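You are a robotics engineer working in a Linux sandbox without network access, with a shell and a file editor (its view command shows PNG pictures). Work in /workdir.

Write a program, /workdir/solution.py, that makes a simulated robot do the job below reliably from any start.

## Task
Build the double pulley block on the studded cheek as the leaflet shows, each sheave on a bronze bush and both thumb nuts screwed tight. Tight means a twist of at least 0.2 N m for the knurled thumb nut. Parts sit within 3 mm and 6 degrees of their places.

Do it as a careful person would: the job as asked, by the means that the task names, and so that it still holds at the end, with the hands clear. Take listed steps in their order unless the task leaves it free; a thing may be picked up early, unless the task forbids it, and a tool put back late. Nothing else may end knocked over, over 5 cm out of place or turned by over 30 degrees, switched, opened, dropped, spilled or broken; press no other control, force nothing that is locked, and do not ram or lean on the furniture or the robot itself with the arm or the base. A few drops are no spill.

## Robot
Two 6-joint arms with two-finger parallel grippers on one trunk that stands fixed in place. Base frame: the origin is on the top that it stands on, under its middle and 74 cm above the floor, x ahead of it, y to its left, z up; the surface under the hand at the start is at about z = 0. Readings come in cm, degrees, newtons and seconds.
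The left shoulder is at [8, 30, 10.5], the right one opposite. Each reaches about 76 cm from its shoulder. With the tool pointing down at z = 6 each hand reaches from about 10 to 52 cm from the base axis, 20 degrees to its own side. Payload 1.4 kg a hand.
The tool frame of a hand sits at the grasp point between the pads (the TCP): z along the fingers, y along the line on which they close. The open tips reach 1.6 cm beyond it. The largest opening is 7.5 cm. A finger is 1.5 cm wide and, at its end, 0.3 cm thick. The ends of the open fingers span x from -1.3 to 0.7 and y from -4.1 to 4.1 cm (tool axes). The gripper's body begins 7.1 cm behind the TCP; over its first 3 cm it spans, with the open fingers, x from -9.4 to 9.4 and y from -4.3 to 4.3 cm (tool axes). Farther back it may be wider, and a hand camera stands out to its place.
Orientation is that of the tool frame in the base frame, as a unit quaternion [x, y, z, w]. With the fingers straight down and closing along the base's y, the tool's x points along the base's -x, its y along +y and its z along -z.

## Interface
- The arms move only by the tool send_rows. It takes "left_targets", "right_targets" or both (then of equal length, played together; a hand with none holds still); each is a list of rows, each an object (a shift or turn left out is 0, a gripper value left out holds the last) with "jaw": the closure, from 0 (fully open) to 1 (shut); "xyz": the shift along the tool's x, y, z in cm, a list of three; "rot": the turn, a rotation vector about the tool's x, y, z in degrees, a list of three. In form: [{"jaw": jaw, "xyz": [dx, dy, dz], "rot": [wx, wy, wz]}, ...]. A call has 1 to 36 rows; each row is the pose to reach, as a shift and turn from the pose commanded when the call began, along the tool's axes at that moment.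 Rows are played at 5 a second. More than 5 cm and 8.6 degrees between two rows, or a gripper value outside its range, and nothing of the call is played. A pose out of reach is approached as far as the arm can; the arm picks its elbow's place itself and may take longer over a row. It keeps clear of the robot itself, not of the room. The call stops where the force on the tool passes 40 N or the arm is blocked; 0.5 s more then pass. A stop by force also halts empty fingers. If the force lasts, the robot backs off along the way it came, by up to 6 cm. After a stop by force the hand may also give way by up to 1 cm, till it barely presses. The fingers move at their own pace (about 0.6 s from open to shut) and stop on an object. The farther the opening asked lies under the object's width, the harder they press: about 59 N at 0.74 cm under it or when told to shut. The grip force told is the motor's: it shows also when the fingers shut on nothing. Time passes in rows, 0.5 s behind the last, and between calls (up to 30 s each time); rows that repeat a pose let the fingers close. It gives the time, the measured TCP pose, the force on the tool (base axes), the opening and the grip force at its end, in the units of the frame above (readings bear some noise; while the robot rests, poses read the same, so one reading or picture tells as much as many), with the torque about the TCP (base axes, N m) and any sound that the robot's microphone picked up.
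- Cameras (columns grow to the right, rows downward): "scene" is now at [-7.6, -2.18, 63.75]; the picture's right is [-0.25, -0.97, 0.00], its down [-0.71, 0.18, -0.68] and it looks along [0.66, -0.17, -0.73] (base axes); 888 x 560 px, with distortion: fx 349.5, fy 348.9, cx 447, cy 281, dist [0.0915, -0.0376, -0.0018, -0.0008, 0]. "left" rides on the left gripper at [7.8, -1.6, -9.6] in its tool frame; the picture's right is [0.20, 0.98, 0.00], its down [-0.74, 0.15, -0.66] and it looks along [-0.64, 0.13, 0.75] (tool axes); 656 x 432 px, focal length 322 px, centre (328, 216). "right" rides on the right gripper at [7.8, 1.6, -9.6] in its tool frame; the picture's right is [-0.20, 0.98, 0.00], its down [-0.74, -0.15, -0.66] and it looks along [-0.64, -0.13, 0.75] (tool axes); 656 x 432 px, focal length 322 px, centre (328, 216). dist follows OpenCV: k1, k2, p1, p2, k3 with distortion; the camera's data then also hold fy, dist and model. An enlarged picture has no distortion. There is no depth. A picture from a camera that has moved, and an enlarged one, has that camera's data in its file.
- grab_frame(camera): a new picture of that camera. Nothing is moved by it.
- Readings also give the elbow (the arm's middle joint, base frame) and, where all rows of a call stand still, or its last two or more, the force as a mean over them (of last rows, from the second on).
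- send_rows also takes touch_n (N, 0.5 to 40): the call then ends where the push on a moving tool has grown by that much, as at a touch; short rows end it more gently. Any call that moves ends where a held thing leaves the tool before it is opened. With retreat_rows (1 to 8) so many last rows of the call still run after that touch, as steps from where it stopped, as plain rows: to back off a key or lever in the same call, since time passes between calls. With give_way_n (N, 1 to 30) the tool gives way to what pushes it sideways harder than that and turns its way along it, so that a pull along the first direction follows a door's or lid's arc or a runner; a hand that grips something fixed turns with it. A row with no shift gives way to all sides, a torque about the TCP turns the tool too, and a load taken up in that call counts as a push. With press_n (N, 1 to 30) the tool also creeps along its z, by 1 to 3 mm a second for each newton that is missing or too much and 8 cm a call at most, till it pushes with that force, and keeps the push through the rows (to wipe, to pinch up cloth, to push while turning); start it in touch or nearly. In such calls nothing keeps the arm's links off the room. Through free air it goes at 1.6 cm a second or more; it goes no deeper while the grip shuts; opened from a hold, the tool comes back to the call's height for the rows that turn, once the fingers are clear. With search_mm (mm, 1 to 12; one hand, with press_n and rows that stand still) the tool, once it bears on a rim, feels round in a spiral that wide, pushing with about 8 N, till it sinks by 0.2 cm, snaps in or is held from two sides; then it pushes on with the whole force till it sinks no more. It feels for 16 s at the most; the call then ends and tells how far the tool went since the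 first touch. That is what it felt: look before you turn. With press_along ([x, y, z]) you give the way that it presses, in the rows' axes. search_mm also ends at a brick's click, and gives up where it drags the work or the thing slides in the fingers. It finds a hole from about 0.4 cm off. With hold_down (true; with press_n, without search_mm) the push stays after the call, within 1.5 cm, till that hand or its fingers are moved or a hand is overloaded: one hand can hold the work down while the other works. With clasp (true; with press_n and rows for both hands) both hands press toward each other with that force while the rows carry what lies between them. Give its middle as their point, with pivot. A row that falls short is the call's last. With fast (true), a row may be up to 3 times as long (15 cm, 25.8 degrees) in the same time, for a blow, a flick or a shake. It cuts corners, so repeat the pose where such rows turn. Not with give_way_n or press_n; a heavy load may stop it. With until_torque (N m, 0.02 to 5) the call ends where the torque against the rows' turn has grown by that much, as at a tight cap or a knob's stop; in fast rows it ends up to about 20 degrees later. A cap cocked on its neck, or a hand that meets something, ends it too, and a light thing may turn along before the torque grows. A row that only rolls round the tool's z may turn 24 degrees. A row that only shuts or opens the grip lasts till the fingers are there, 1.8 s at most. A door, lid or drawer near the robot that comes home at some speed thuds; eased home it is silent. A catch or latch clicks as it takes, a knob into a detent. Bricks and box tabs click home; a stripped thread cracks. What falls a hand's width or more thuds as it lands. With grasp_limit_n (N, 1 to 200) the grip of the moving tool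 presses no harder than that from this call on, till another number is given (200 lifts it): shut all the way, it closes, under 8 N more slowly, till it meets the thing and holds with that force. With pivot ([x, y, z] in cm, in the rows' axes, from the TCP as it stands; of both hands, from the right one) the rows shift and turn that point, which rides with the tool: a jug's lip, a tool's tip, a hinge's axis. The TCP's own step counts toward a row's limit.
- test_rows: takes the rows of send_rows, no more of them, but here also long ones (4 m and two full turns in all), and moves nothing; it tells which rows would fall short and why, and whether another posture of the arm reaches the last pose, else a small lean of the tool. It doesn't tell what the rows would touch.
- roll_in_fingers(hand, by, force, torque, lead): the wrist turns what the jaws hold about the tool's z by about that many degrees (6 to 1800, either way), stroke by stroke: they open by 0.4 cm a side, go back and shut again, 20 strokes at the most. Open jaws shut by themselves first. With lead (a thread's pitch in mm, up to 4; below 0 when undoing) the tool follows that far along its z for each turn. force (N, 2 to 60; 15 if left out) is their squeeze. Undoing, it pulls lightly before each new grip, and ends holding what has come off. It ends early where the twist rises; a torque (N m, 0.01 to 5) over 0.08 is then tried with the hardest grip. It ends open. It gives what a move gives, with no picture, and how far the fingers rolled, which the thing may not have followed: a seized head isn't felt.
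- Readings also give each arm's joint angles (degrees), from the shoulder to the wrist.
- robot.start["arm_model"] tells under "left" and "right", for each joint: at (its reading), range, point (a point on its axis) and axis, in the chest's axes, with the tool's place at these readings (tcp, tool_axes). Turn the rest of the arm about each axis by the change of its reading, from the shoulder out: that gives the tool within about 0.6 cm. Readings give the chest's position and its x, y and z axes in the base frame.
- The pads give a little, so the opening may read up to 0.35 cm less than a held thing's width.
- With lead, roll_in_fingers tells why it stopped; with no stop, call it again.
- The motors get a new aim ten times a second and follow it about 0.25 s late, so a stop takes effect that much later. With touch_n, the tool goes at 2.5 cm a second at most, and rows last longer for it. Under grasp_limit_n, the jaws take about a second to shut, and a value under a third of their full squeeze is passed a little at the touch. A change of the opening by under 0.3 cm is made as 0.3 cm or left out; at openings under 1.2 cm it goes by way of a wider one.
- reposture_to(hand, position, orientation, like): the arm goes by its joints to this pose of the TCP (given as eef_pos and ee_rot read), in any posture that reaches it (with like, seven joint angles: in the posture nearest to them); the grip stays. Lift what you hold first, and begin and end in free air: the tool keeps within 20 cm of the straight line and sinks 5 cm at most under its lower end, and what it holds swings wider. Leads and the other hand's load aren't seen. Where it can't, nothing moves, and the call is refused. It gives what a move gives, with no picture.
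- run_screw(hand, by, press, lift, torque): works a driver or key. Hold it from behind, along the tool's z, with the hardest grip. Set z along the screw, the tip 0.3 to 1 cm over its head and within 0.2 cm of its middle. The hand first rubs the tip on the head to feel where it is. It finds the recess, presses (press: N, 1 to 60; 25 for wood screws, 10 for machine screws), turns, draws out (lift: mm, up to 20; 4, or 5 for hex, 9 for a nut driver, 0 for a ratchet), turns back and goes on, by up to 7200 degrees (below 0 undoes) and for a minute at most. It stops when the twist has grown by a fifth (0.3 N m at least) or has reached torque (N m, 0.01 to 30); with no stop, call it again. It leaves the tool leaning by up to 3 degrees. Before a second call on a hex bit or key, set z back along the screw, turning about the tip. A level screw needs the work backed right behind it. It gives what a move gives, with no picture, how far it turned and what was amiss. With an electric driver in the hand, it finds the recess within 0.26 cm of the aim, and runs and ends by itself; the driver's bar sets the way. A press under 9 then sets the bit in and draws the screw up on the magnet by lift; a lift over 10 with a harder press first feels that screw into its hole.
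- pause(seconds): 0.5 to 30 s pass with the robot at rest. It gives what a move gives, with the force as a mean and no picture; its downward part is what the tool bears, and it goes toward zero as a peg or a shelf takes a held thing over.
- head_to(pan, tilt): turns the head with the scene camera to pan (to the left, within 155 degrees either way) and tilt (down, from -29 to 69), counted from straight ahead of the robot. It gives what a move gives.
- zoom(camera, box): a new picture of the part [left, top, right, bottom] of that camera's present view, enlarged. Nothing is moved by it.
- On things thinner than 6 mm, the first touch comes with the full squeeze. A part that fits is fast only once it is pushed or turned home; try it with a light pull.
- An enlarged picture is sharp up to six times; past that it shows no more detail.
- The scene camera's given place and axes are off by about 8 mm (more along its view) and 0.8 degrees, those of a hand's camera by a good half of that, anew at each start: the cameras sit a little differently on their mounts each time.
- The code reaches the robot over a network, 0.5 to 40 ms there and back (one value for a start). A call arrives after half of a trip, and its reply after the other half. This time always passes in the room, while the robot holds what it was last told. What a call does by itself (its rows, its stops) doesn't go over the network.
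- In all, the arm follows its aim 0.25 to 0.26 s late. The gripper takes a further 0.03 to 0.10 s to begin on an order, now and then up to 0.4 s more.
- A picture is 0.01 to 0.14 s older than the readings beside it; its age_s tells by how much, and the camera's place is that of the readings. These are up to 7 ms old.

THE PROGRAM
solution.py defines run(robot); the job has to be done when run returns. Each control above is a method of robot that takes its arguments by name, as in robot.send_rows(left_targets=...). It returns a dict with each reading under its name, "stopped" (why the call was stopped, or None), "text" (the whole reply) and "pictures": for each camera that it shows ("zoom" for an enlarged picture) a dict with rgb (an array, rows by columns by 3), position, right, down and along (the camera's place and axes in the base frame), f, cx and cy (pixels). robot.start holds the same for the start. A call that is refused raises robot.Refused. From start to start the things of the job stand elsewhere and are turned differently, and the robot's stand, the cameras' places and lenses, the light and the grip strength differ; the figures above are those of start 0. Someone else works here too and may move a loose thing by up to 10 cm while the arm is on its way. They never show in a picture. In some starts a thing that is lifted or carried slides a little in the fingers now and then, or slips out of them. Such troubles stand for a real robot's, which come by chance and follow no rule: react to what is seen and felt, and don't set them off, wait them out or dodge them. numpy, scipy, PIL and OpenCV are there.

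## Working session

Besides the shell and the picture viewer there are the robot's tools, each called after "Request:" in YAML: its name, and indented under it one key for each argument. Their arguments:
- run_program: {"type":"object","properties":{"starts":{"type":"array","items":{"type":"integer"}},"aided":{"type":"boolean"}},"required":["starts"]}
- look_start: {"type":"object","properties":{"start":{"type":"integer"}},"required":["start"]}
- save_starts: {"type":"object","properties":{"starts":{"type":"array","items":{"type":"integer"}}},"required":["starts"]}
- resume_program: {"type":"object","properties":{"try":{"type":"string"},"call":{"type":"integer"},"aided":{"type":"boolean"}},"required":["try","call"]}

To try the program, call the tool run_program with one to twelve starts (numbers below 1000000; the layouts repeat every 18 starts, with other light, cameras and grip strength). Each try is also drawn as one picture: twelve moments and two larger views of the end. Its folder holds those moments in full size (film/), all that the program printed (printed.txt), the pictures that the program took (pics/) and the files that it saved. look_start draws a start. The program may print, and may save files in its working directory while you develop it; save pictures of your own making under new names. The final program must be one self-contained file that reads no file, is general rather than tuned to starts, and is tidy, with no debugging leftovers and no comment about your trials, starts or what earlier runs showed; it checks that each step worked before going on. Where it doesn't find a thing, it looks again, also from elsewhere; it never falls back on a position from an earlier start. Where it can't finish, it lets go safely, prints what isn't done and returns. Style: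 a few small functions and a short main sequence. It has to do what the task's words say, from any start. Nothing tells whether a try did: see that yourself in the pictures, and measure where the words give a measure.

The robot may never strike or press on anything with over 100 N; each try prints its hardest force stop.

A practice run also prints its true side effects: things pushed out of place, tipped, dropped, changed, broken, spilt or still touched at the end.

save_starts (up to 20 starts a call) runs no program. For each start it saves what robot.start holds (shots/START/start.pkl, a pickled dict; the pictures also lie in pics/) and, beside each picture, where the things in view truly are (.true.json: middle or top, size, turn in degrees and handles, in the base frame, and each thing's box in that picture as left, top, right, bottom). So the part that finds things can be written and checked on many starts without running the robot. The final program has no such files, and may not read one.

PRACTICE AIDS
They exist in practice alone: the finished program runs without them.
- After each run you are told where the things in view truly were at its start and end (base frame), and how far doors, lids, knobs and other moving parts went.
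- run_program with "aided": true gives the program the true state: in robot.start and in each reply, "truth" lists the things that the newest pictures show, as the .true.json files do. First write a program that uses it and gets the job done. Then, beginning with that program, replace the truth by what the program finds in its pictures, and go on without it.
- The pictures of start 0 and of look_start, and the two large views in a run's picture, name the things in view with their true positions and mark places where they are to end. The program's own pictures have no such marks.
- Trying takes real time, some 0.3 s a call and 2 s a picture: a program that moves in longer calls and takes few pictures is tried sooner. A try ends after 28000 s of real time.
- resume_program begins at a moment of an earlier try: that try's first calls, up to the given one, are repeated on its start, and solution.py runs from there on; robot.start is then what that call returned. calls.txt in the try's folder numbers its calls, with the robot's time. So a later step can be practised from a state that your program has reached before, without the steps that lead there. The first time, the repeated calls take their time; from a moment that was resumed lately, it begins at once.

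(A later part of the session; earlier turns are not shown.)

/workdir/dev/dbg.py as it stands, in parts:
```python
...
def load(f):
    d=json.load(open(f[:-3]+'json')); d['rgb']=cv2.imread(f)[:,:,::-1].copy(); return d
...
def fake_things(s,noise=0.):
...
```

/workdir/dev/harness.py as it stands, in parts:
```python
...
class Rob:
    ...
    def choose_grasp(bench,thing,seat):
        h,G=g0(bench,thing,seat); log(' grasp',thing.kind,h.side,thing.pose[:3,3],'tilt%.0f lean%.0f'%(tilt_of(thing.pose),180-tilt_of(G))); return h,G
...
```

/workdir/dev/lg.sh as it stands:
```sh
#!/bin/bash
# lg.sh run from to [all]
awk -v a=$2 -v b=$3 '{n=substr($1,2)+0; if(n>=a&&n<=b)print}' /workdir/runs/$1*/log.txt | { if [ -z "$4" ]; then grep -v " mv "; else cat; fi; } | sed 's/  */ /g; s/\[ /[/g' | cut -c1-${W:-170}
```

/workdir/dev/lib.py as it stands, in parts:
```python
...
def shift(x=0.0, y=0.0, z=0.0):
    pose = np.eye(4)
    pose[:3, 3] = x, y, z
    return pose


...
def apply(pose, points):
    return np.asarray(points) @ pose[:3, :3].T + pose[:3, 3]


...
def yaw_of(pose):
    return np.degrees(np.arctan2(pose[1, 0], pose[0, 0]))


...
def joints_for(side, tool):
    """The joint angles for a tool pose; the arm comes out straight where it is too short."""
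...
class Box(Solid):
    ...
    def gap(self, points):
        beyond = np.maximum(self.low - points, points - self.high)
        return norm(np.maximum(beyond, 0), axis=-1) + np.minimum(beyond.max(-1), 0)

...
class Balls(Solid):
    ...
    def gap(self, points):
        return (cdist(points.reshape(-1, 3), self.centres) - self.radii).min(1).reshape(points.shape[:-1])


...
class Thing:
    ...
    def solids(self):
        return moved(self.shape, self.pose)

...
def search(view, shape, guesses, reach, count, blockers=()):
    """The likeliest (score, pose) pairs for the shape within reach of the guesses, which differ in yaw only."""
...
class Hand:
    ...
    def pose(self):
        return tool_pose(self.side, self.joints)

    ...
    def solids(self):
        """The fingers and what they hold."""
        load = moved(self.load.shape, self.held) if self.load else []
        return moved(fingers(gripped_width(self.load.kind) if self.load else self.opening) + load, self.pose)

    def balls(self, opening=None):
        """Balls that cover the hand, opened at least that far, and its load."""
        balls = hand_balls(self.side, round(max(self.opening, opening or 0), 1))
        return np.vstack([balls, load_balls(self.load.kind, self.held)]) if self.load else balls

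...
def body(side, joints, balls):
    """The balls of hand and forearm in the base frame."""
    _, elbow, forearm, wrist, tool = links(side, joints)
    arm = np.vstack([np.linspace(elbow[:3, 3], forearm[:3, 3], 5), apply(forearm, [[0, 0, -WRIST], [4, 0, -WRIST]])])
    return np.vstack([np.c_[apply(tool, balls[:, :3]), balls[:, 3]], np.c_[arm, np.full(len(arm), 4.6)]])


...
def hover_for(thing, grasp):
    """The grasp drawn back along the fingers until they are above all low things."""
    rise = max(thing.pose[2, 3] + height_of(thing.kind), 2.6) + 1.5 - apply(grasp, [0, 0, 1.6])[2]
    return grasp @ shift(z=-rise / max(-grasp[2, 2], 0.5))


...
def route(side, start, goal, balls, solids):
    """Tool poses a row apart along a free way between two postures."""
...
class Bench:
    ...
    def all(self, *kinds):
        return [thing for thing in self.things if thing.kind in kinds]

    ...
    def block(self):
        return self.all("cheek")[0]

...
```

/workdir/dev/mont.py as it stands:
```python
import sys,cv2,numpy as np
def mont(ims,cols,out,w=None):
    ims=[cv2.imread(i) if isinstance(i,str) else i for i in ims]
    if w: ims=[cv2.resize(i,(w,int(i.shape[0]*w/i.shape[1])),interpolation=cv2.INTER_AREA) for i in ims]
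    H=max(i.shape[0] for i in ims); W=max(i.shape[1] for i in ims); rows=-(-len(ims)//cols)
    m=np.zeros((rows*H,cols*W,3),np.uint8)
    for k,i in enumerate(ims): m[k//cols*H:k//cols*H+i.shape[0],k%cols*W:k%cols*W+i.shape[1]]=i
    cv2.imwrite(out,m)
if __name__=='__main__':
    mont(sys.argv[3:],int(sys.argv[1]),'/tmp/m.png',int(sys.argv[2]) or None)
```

```bash
cd /workdir; dev/lg.sh 025_start1/ 535 545 all 2>/dev/null | cut -c1-140; awk '{n=substr($1,2)+0; if(n>=535&&n<=542)print}' runs/025_start1/log.txt | sed 's/  */ /g' | cut -c1-130; grep SORT runs/025_start1/log.txt | head -1; ls runs/025_start1/film
```

```text
[535 711] mv r 1 [24.57 -0.93 10.47] miss [ 0.06 -0.03 -0.23 0. 0.01 -0. ] F [-1.7, -1.4, -1.5] Mz -0.03 op 3.41 lift
[536 711] see r cheek q0.61 [ 0.03 -0.01 0.01 0.09 0.35 -0.26] z-0.00 tilt0.5 true[1.54 0.39] 
[537 711] seat nut q0.65 dz 0.03
[537 711] CHECKPOINT 16 real 756 cpu 155 [ 0. 0.1 0.3 0.6 0.5 -2.8] [ 0. -0.1 1.8 3.1 -0.9 3.5]
[537 711] STEP 16 putting on a nut
[537 711] grasp nut right [ 59.71 -22.65 0. ] tilt0 lean18
[538 720] STOPPED send_rows stopped in row 26 (right hand): the force on the tool passed its limit at 40 N (the readings are from 
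[538 720] mv r 20 [ 56.42 -19.09 3.71] miss [-1.68 3.85 -1.92 -0.69 4.01 4.82] F [-1.0, -1.3, -5.6] Mz 0.01 op 3.91 drive
[538 720] SETBACK the right arm did not get there (stopped in row 26 (right hand): the force on the tool passed its limit at 40 N 
[539 721] mv l 2 [11.85 39.92 11.37] miss [-0.05 -0.02 -0.07 -0.06 0.1 0. ] F [0.2, -0.2, 0.4] Mz 0.01 op 3.59 clear_hands
[540 723] mv r 1 [ 54.74 -19.35 10.62] miss [-1.68 -0.26 -0.04 0.67 -3.34 0.13] F [-5.0, -1.1, -4.1] Mz 0.02 op 3.91 lift
[541 724] STOPPED send_rows stopped in row 5 (right hand): the force on the tool passed its limit at 40 N (the readings are from a
[541 724] mv r 32 [ 56.52 -19.37 8.64] miss [44.71 20.7 -2.9 -3.62 -8.81 74.22] F [-25.2, -4.9, -14.6] Mz 0.01 op 3.91 drive
[541 724] SETBACK the right arm did not get there (stopped in row 5 (right hand): the force on the tool passed its limit at 40 N (
[542 725] mv l 2 [11.85 39.92 11.37] miss [0. 0. 0. 0. 0. 0.] F [0.2, -0.2, -0.2] Mz 0.01 op 4.79 clear_hands
[24 11]  SORT le(56,-7,0.0)0 ch(22,2,0.0)111 ho(54,-38,1.8)124 ra(54,-38,0.0)0 to(61,-33,1.8)162 st(47,-10,0.0)81 nu(61,-23,0.0)148 sh(45,-27,0.0)145 sh(13,14,0.0)141 bu(28,-37,0.0)139 nu(36,-17,0.0)137 wa(45,-8,2.2)134 wa(49,-12,2.2)133 bu(31,-23,0.0)130 sp(24,-11,0.0)123 sp(17,-5,0.0)122 sp(9,-4,0.0)122 sp(31,-7,0.0)118
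00_0s.png
01_49s.png
02_91s.png
03_120s.png
04_151s.png
05_189s.png
06_266s.png
07_337s.png
08_420s.png
09_528s.png
10_686s.png
11_790s.png
```

View /workdir/runs/025_start1/film.png

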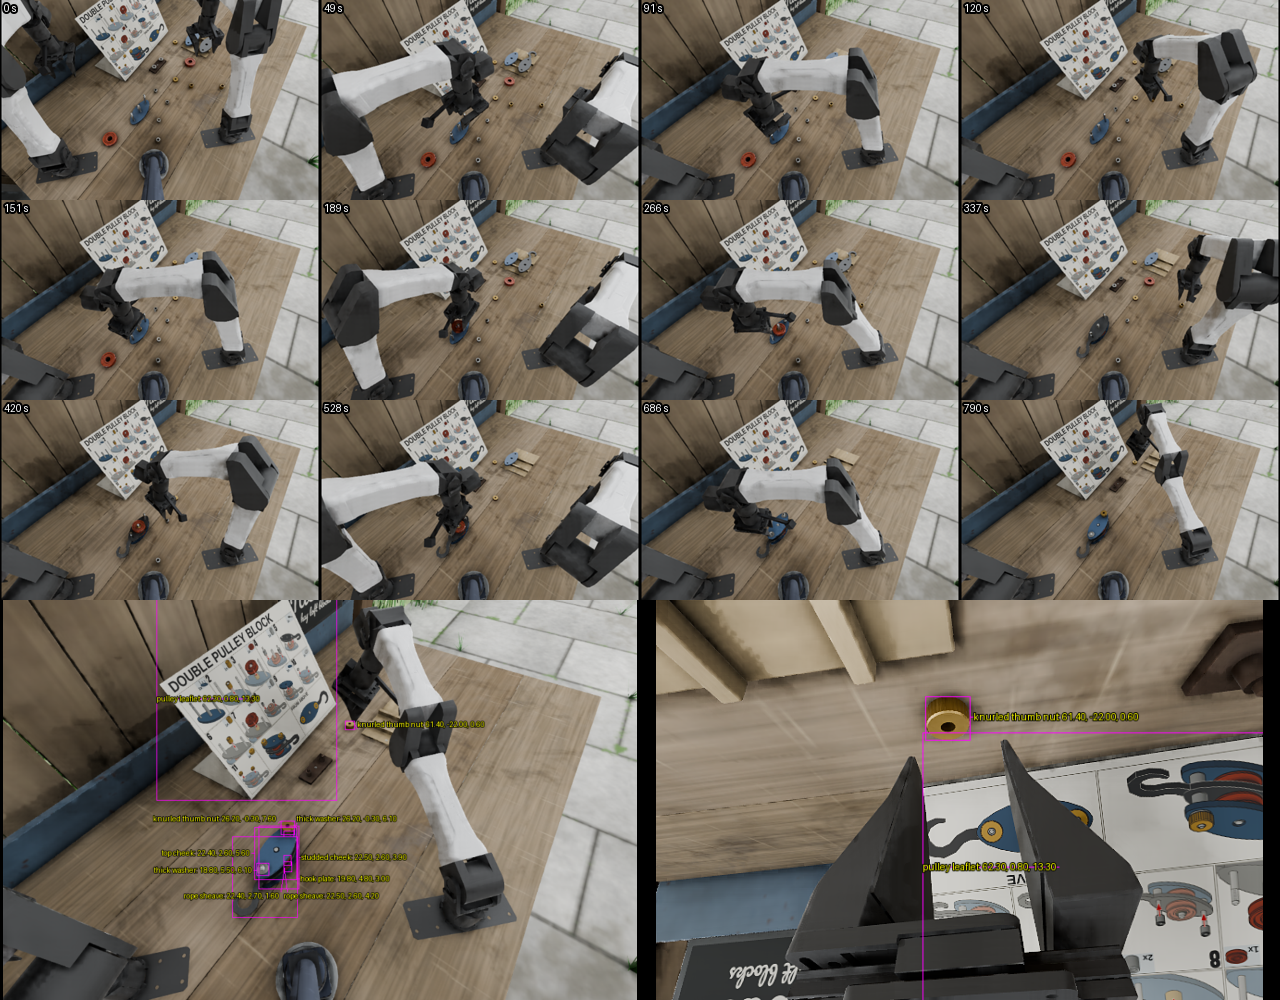

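```bash
cd /workdir; cat > dev/t23.py <<'E'
from harness import *
import glob
for d in sorted(glob.glob('runs/025_*')):
    s=int(re.search(r'start(\d+)',d).group(1)); T=[t for t in fake_things(s) if t.kind=='leaflet'][0]
    o=[]
    for cp in (1,4,8,13,16):
        if os.path.exists(d+'/cp_%d.pkl'%cp):
            B,n=pickle.load(open(d+'/cp_%d.pkl'%cp,'rb')); L=B.all('leaflet')[0]; e=inv(T.pose)@L.pose; o.append('%.1f,%.1f,%.0f'%(*e[:2,3],yaw_of(e)))
    print(s,o)
B,n=pickle.load(open('runs/025_start1/cp_16.pkl','rb')); h=B.hands['right']; t=B.all('nut')[0]; L=B.all('leaflet')[0]; T=[x for x in fake_things(1) if x.kind=='leaflet'][0]
hh,G=lib.choose_grasp(B,t,B.block.pose@shift(-4.7,0,7)); goal=hover_for(t,t.pose@G); print(t.pose[:3,3],joints_for('right',goal))
way=lib.route('right',h.joints,joints_for('right',goal),h.balls(3.9),B.solids())
for w in way[-8:]:
    b=body('right',joints_for('right',w),h.balls(3.9)); g=lambda L,b:[(s.gap(apply(inv(s.pose),b[:,:3]))-b[:,3]) for s in L.solids][0]
    b2=b+[1.6,.4,0,0]; print(w[:3,3],joints_for('right',w).round(),g(L,b).min().round(1),g(T,b2).min().round(1),g(T,b2).argmin())
E
OMP_NUM_THREADS=1 python3 dev/t23.py; grep "see r" runs/025_start1/log.txt | grep -v cheek | awk '{print $5,$(NF-1),$NF}' | sed 's/tilt[0-9.]*//' | uniq -w4 | tr '\n' ';'; echo; grep "see l" runs/025_start1/log.txt | awk '{print $5,$(NF-1),$NF}' | head -3; grep -n "leaflet" dev/dbg.py
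```

```text
0 ['0.4,-0.7,2', '0.3,0.3,2', '0.6,0.2,2', '0.6,0.0,2', '0.7,0.7,2']
1 ['0.1,-0.3,-0', '-1.4,-1.0,-0', '-1.2,-1.0,-0', '-1.2,-1.1,-0', '-1.4,-1.3,-0']
14 ['-0.2,0.4,1', '0.3,0.3,1']
17 ['0.4,2.2,2', '0.7,0.8,2', '0.2,-0.8,2', '0.4,-0.7,2', '1.0,0.6,2']
7 ['-0.5,0.4,-1', '-1.8,-0.5,-1', '-2.7,-1.4,-1', '-2.2,-1.4,-1', '-1.8,-0.0,-1']
9 ['-0.0,-0.5,-0', '-0.6,-0.4,-0', '0.7,-0.4,-0', '0.7,-0.4,-0', '0.2,-0.4,-0']
[ 59.71 -22.65   0.  ] [  7.68  60.09  29.51 -17.59   0.72   2.21]
[ 50.27 -13.75   8.89] [20. 54. 34. -7.  1.  3.] 4.9 4.8 139
[ 51.83 -15.95   8.57] [17. 56. 30. -6.  1.  3.] 5.4 5.3 139
[ 53.22 -18.28   8.22] [14. 58. 26. -6.  1.  2.] 6.1 6.1 139
[ 54.44 -20.73   7.86] [11. 61. 23. -5.  1.  2.] 7.0 7.0 139
[ 55.49 -23.29   7.47] [ 8. 63. 19. -5.  1.  2.] 8.1 8.1 139
[ 56.42 -23.16   6.85] [ 8. 62. 23. -9.  1.  2.] 7.4 7.4 139
[ 57.29 -23.05   6.23] [  8.  61.  26. -13.   1.   2.] 6.8 6.8 139
[ 58.1  -22.94   5.62] [  8.  60.  30. -18.   1.   2.] 6.2 6.2 139
bush true[1.66 0.53];spacer 0.1 ];hook true[1.31 0.67];bush 0.6 ];sheave true[1.61 0.58];spacer true[1.53 0.33];washer true[1.48 0.46];nut true[1.74 0.53];
cheek 0.42 -0.25]
cheek 0.06 -0.31]
cheek 0.1 -0.37]
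6:NAMES={'studded cheek':'cheek','hook plate':'hook plate','top cheek':'top cheek','bronze bush':'bush','rope sheave':'sheave','steel spacer':'spacer','thick washer':'washer','knurled thumb nut':'nut','pulley leaflet':'leaflet'}
33:        W=[t for k,t,_ in TH if k=='washer'][0]; L=[t for k,t,_ in TH if k=='leaflet'][0]
35:    L=[t for k,t,_ in TH if k=='leaflet'][0]; W=sorted([t for k,t,_ in TH if k=='washer'],key=lambda t:-t[2,3])
38:        if k=='leaflet': T=T@shift(0,-9.65)
```

```bash
cd /workdir; grep SORT runs/025_start9/log.txt | sed 's/ \(sp\|bu\|sh\|ho\|ra\|to\|st\)([^)]*)[0-9]*//g' | cut -c1-200; dev/lg.sh 025_start9 486 492 all | cut -c1-130;  grep "grasp" runs/025_start9/log.txt | awk '!s[$4 $6 $7]++' | cut -c1-70 | awk 'NR%2==1' | head -30
```

```text
[25 11]  SORT le(51,-8,0.0)0 ch(34,-42,0.0)135 nu(72,-31,0.0)138 nu(45,-25,0.0)137 wa(49,-19,2.2)129 wa(46,-16,0.8)102
[515 675]  SORT le(55,-6,0.0)0 ch(21,-8,0.0)103 nu(80,-26,0.0)118
[536 675]  SORT le(55,-6,0.0)0 ch(21,-8,0.0)103 nu(80,-26,0.0)119
[557 675]  SORT le(55,-6,0.0)0 ch(21,-8,0.0)103 nu(80,-26,0.0)118
[578 675]  SORT le(55,-6,0.0)0 ch(21,-8,0.0)104 nu(80,-26,0.0)118
[599 675]  SORT le(55,-6,0.0)0 ch(21,-8,0.0)103 nu(80,-26,0.0)118
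[486 650] see r cheek q0.66 [0.03 0.03 0.01 0.16 -0.42 -0.23] z-0.01 tilt0.8 true[0.41 -0.02] 
[487 650] seat nut q0.67 dz 0.05
[487 650] CHECKPOINT 16 real 708 cpu 155 [-0. 0.6 0.6 1.7 -1.3 -1.4] [-0. -0.4 0.8 0.7 -0.9 -1.9]
[487 650] STEP 16 putting on a nut
[487 650] grasp nut right [71.91 -31.24 0. ] tilt0 lean44
[489 662] mv r 26 [67.76 -31.06 5.31] miss [0.08 0.18 0.06 0.54 0.19 0.28] F [12.0, 0.3, 1.5] Mz 0.02 op 3.89 drive
[490 662] see r nut q0.87 [3.15 1.9 0.31 -0.48 0.11 -0.19] z0.31 tilt0.5 true[0.63 0.74] 
[490 662] SETBACK there is no way to grip the nut < attempt add_part pick choose_grasp
[491 664] mv r 2 [67.74 -31.02 5.2 ] miss [-0.02 0.03 -0.09 0.06 0.11 0.15] F [-0.9, -0.1, -1.0] Mz 0.01 op 5.11 clear_hands
[492 666] mv r 1 [67.72 -31.12 10.95] miss [-0.02 -0.1 0.68 0.05 -1.34 -0.36] F [-10.2, 0.5, -2.3] Mz 0.0 op 5.11 lift
[25 11]  grasp cheek right [ 33.55 -42.14   0.  ] tilt0 lean0
[69 143]  grasp bush right [22.12 -1.25  0.04] tilt1 lean0
[101 188]  grasp sheave left [10.57  4.47 -0.02] tilt0 lean0
[146 245]  grasp spacer right [ 20.45 -18.82  -0.11] tilt0 lean0
[200 304]  grasp hook plate right [ 52.72 -44.06   1.8 ] tilt0 lean12
[254 373]  grasp bush right [32.45 -7.7  -0.18] tilt1 lean0
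[308 431]  grasp spacer right [ 36.99 -12.97   0.  ] tilt0 lean0
[365 502]  grasp top cheek right [ 58.86 -39.24   1.8 ] tilt0 lean24
[401 557]  grasp washer right [ 46.2  -15.52   0.78] tilt1 lean0
[456 615]  grasp nut right [ 45.28 -24.67   0.  ] tilt0 lean0
[490 662] SETBACK there is no way to grip the nut < attempt add_part p
```

```bash
cd /workdir; dev/lg.sh 025_start0 600 662 all | grep -v "settle" | sed 's/miss \[\([^ ]* [^ ]* [^ ]*\)[^]]*\]/m[\1]/' | cut -c1-125 | head -60
```

```text
[601 785] glance q0.58 [-0.04 0.07] off [4.7 -0.09 8.1 ] REL r nut 0.11 0.05 -0.01
[602 787] mv r 1 [34.51 -0.99 9.08] m[0.01 -0.05 0.31] F [2.3, 1.3, 0.5] Mz 0.0 op 2.3 thread_on
[603 788] mv r 2 [34.54 -0.92 9.13] m[0.02 0.08 0.05] F [0.4, 0.7, 0.0] Mz 0.03 op 3.42 let_go
[604 789] mv r 1 [34.5 -0.94 10.68] m[-0.03 -0.02 -0.03] F [-2.4, -1.3, -2.2] Mz 0.02 op 3.42 lift
[605 789] see r cheek q0.66 [-0.05 -0.04 0. 0. 0.3 0.32] z-0.05 tilt0.7 true[-0.61 0.57] 
[606 789] seat nut q0.58 dz -0.03
[606 789] CHECKPOINT 16 real 935 cpu 193 [-0.1 -0.3 1.2 1. 0.4 -4. ] [-1.2 0. -0.1 0.1 -0.1 1.5]
[606 789] STEP 16 putting on a nut
[606 789] grasp nut right [43.19 -23.51 0. ] tilt0 lean0
[607 797] mv r 22 [43.24 -23.41 6.3 ] m[0.15 0.12 0.6] F [4.6, 1.4, 2.8] Mz -0.05 op 3.92 drive
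[608 797] see r nut q0.73 [-0.29 -0.57 -0.19 -0.23 -0.59 0.04] z-0.19 tilt0.6 true[-0.4 0.98] 
[611 799] see r nut q0.61 [-0.07 0.06 0.11 0.18 0.13 -0.01] z-0.08 tilt0.5 true[-0.33 0.92] 
[612 801] mv r 1 [42.94 -24.05 2.79] m[0.22 -0.01 0.77] F [3.6, -0.1, 2.1] Mz 0.04 op 3.92 pick
[616 804] mv r 2 [42.68 -24.03 1.64] m[0. 0.04 0.01] F [-2.4, -0.8, 0.4] Mz 0.0 op 2.45 pick
[617 805] mv r 1 [42.78 -24.03 2.66] m[0.06 0.01 -0.46] F [7.9, 1.5, -0.9] Mz -0.08 op 2.45 pick
[619 806] hold nut q0.67 [-0.02 -0.03 0.07 0.5 0.86 -0. ] op 2.45
[620 810] mv r 16 [25.26 -0.59 10.68] m[0.27 0.05 0.3] F [1.5, 2.0, 0.0] Mz 0.04 op 2.45 drive
[621 810] see r cheek q0.66 [0.09 0.14 0.18 -0.38 -0.13 0. ] z0.12 tilt0.4 true[-0.7 0.43] REL r nut 0.05 0.07 -0.03
[623 813] hold nut q0.65 [-0.02 -0.01 0.03 -0.08 -0.15 -0. ] op 2.45
[624 813] see r cheek q0.63 [-0.05 0.11 -0. 0.41 0.03 0.3 ] z0.12 tilt0.7 true[-0.65 0.32] REL r nut 0.04 0.07 -0.06
[625 816] mv r 1 [24.99 -0.44 10.36] m[-0.01 -0.01 0.19] F [-1.7, -2.7, -0.4] Mz 0.0 op 2.45 thread_on
[631 820] glance q0.59 [0.01 -0.09] off [-4.75 0.17 8.01] REL r nut 0.04 0.11 -0.05
[635 823] glance q0.56 [0.2 -0.07] off [-4.86 0.07 8.1 ] REL r nut 0.03 0.11 -0.06
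[639 825] glance q0.60 [-0.04 -0.05] off [-4.63 0.05 8.09] REL r nut 0.11 0.10 -0.07
[640 827] mv r 1 [25.26 -0.55 8.84] m[0.1 0.08 0.07] F [0.1, 3.1, 0.5] Mz 0.07 op 2.45 thread_on
[641 828] mv r 2 [25.29 -0.58 8.88] m[0.03 -0.03 0.04] F [1.4, 1.8, 0.5] Mz 0.02 op 3.42 let_go
[642 829] mv r 1 [25.29 -0.75 10.47] m[-0. -0.16 -0.23] F [-1.2, -0.9, -1.4] Mz 0.02 op 3.42 lift
[643 829] see r cheek q0.68 [0.07 -0.03 -0.06 -0.4 -0.29 -0.31] z0.06 tilt0.2 true[-0.89 0.57] 
[644 829] seat nut q0.67 dz -0.07
[644 829] CHECKPOINT 17 real 980 cpu 203 [-0.1 -0.3 1.2 1. 0.4 -4. ] [-1.2 0. -0.1 0.1 -0.1 1.5]
[644 829] STEP 17 tightening a nut
[644 829] plan left 100 -100 lean55 [85. 17. 122. -50. -55. 93.]
[645 840] mv r 33 [24.69 -0.3 11.67] m[0.11 0.08 0.45] F [-3.3, 5.1, 0.3] Mz -0.02 op 4.25 drive
[646 840] see r cheek q0.70 [-0.1 0.01 0.16 -0.13 0.04 -0.15] z0.22 tilt0.2 true[-0.79 0.56] 
[648 844] mv r 1 [24.37 -0.29 8.49] m[-0.12 0.06 0.11] F [1.9, -3.2, 1.5] Mz 0.01 op 4.25 steady
[649 846] mv r 2 [24.35 -0.35 8.49] m[-0.01 -0.07 -0.] F [0.8, -1.5, 1.3] Mz 0.0 op 2.92 steady
[650 853] mv l 32 [34.41 -0.96 11.64] m[-0.2 -0.03 0.07] F [-5.7, 6.2, -3.3] Mz -0.04 op 4.18 drive
[651 853] see l cheek q0.67 [-1.45 0.97 -0.25 0.11 0.02 0.95] z-0.03 tilt0.2 true[0.66 -0.41] 
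[657 861] mv l 2 [32.74 0.4 9.55] m[-0.79 0.7 -0.03] F [0.5, 1.3, 16.2] Mz 0.02 op 0.0 stroke
[657 861] SETBACK the nut is not in the fingers < attempt tighten stroke
[658 862] mv l 2 [32.53 0.6 9.53] m[-0.21 0.2 -0.02] F [0.9, 0.2, 15.6] Mz 0.0 op 1.19 clear_hands
[659 863] mv l 1 [32.47 0.64 9.61] m[-0.06 0.04 -1.1] F [0.0, 1.5, 10.2] Mz -0.03 op 1.22 lift
[660 870] mv l 33 [11.42 41.29 14.68] m[-0.39 1.22 3.14] F [0.7, 1.7, 3.2] Mz -0.02 op 1.19 drive
[660 870] SETBACK the left arm did not get there (None) < attempt clear_hands park drive
[661 871] mv l 2 [11.41 41.29 14.68] m[-0.01 -0. -0.] F [0.8, 0.9, 0.0] Mz 0.01 op 2.41 clear_hands
[662 873] mv l 6 [11.83 40.04 11.64] m[0.02 -0.03 0.1] F [0.5, 1.8, 3.0] Mz 0.02 op 2.41 drive
```

```bash
cd /workdir; wc -l dev/src/*.py; ls runs | tail -20
```

```text
   23 dev/src/00_head.py
   91 dev/src/10_poses.py
  210 dev/src/20_shapes.py
  155 dev/src/30_vision.py
  107 dev/src/40_hand.py
  204 dev/src/50_plan.py
  336 dev/src/60_survey.py
  252 dev/src/70_job.py
 1378 total
017_start12
018_start12
020_start14
021_start19
021_start20
021_start21
021_start26
021_start27
021_start35
022_start12
023_start12
024_start12
025_start0
025_start1
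025_start14
025_start17
025_start7
025_start9
026_start17
027_start17
```

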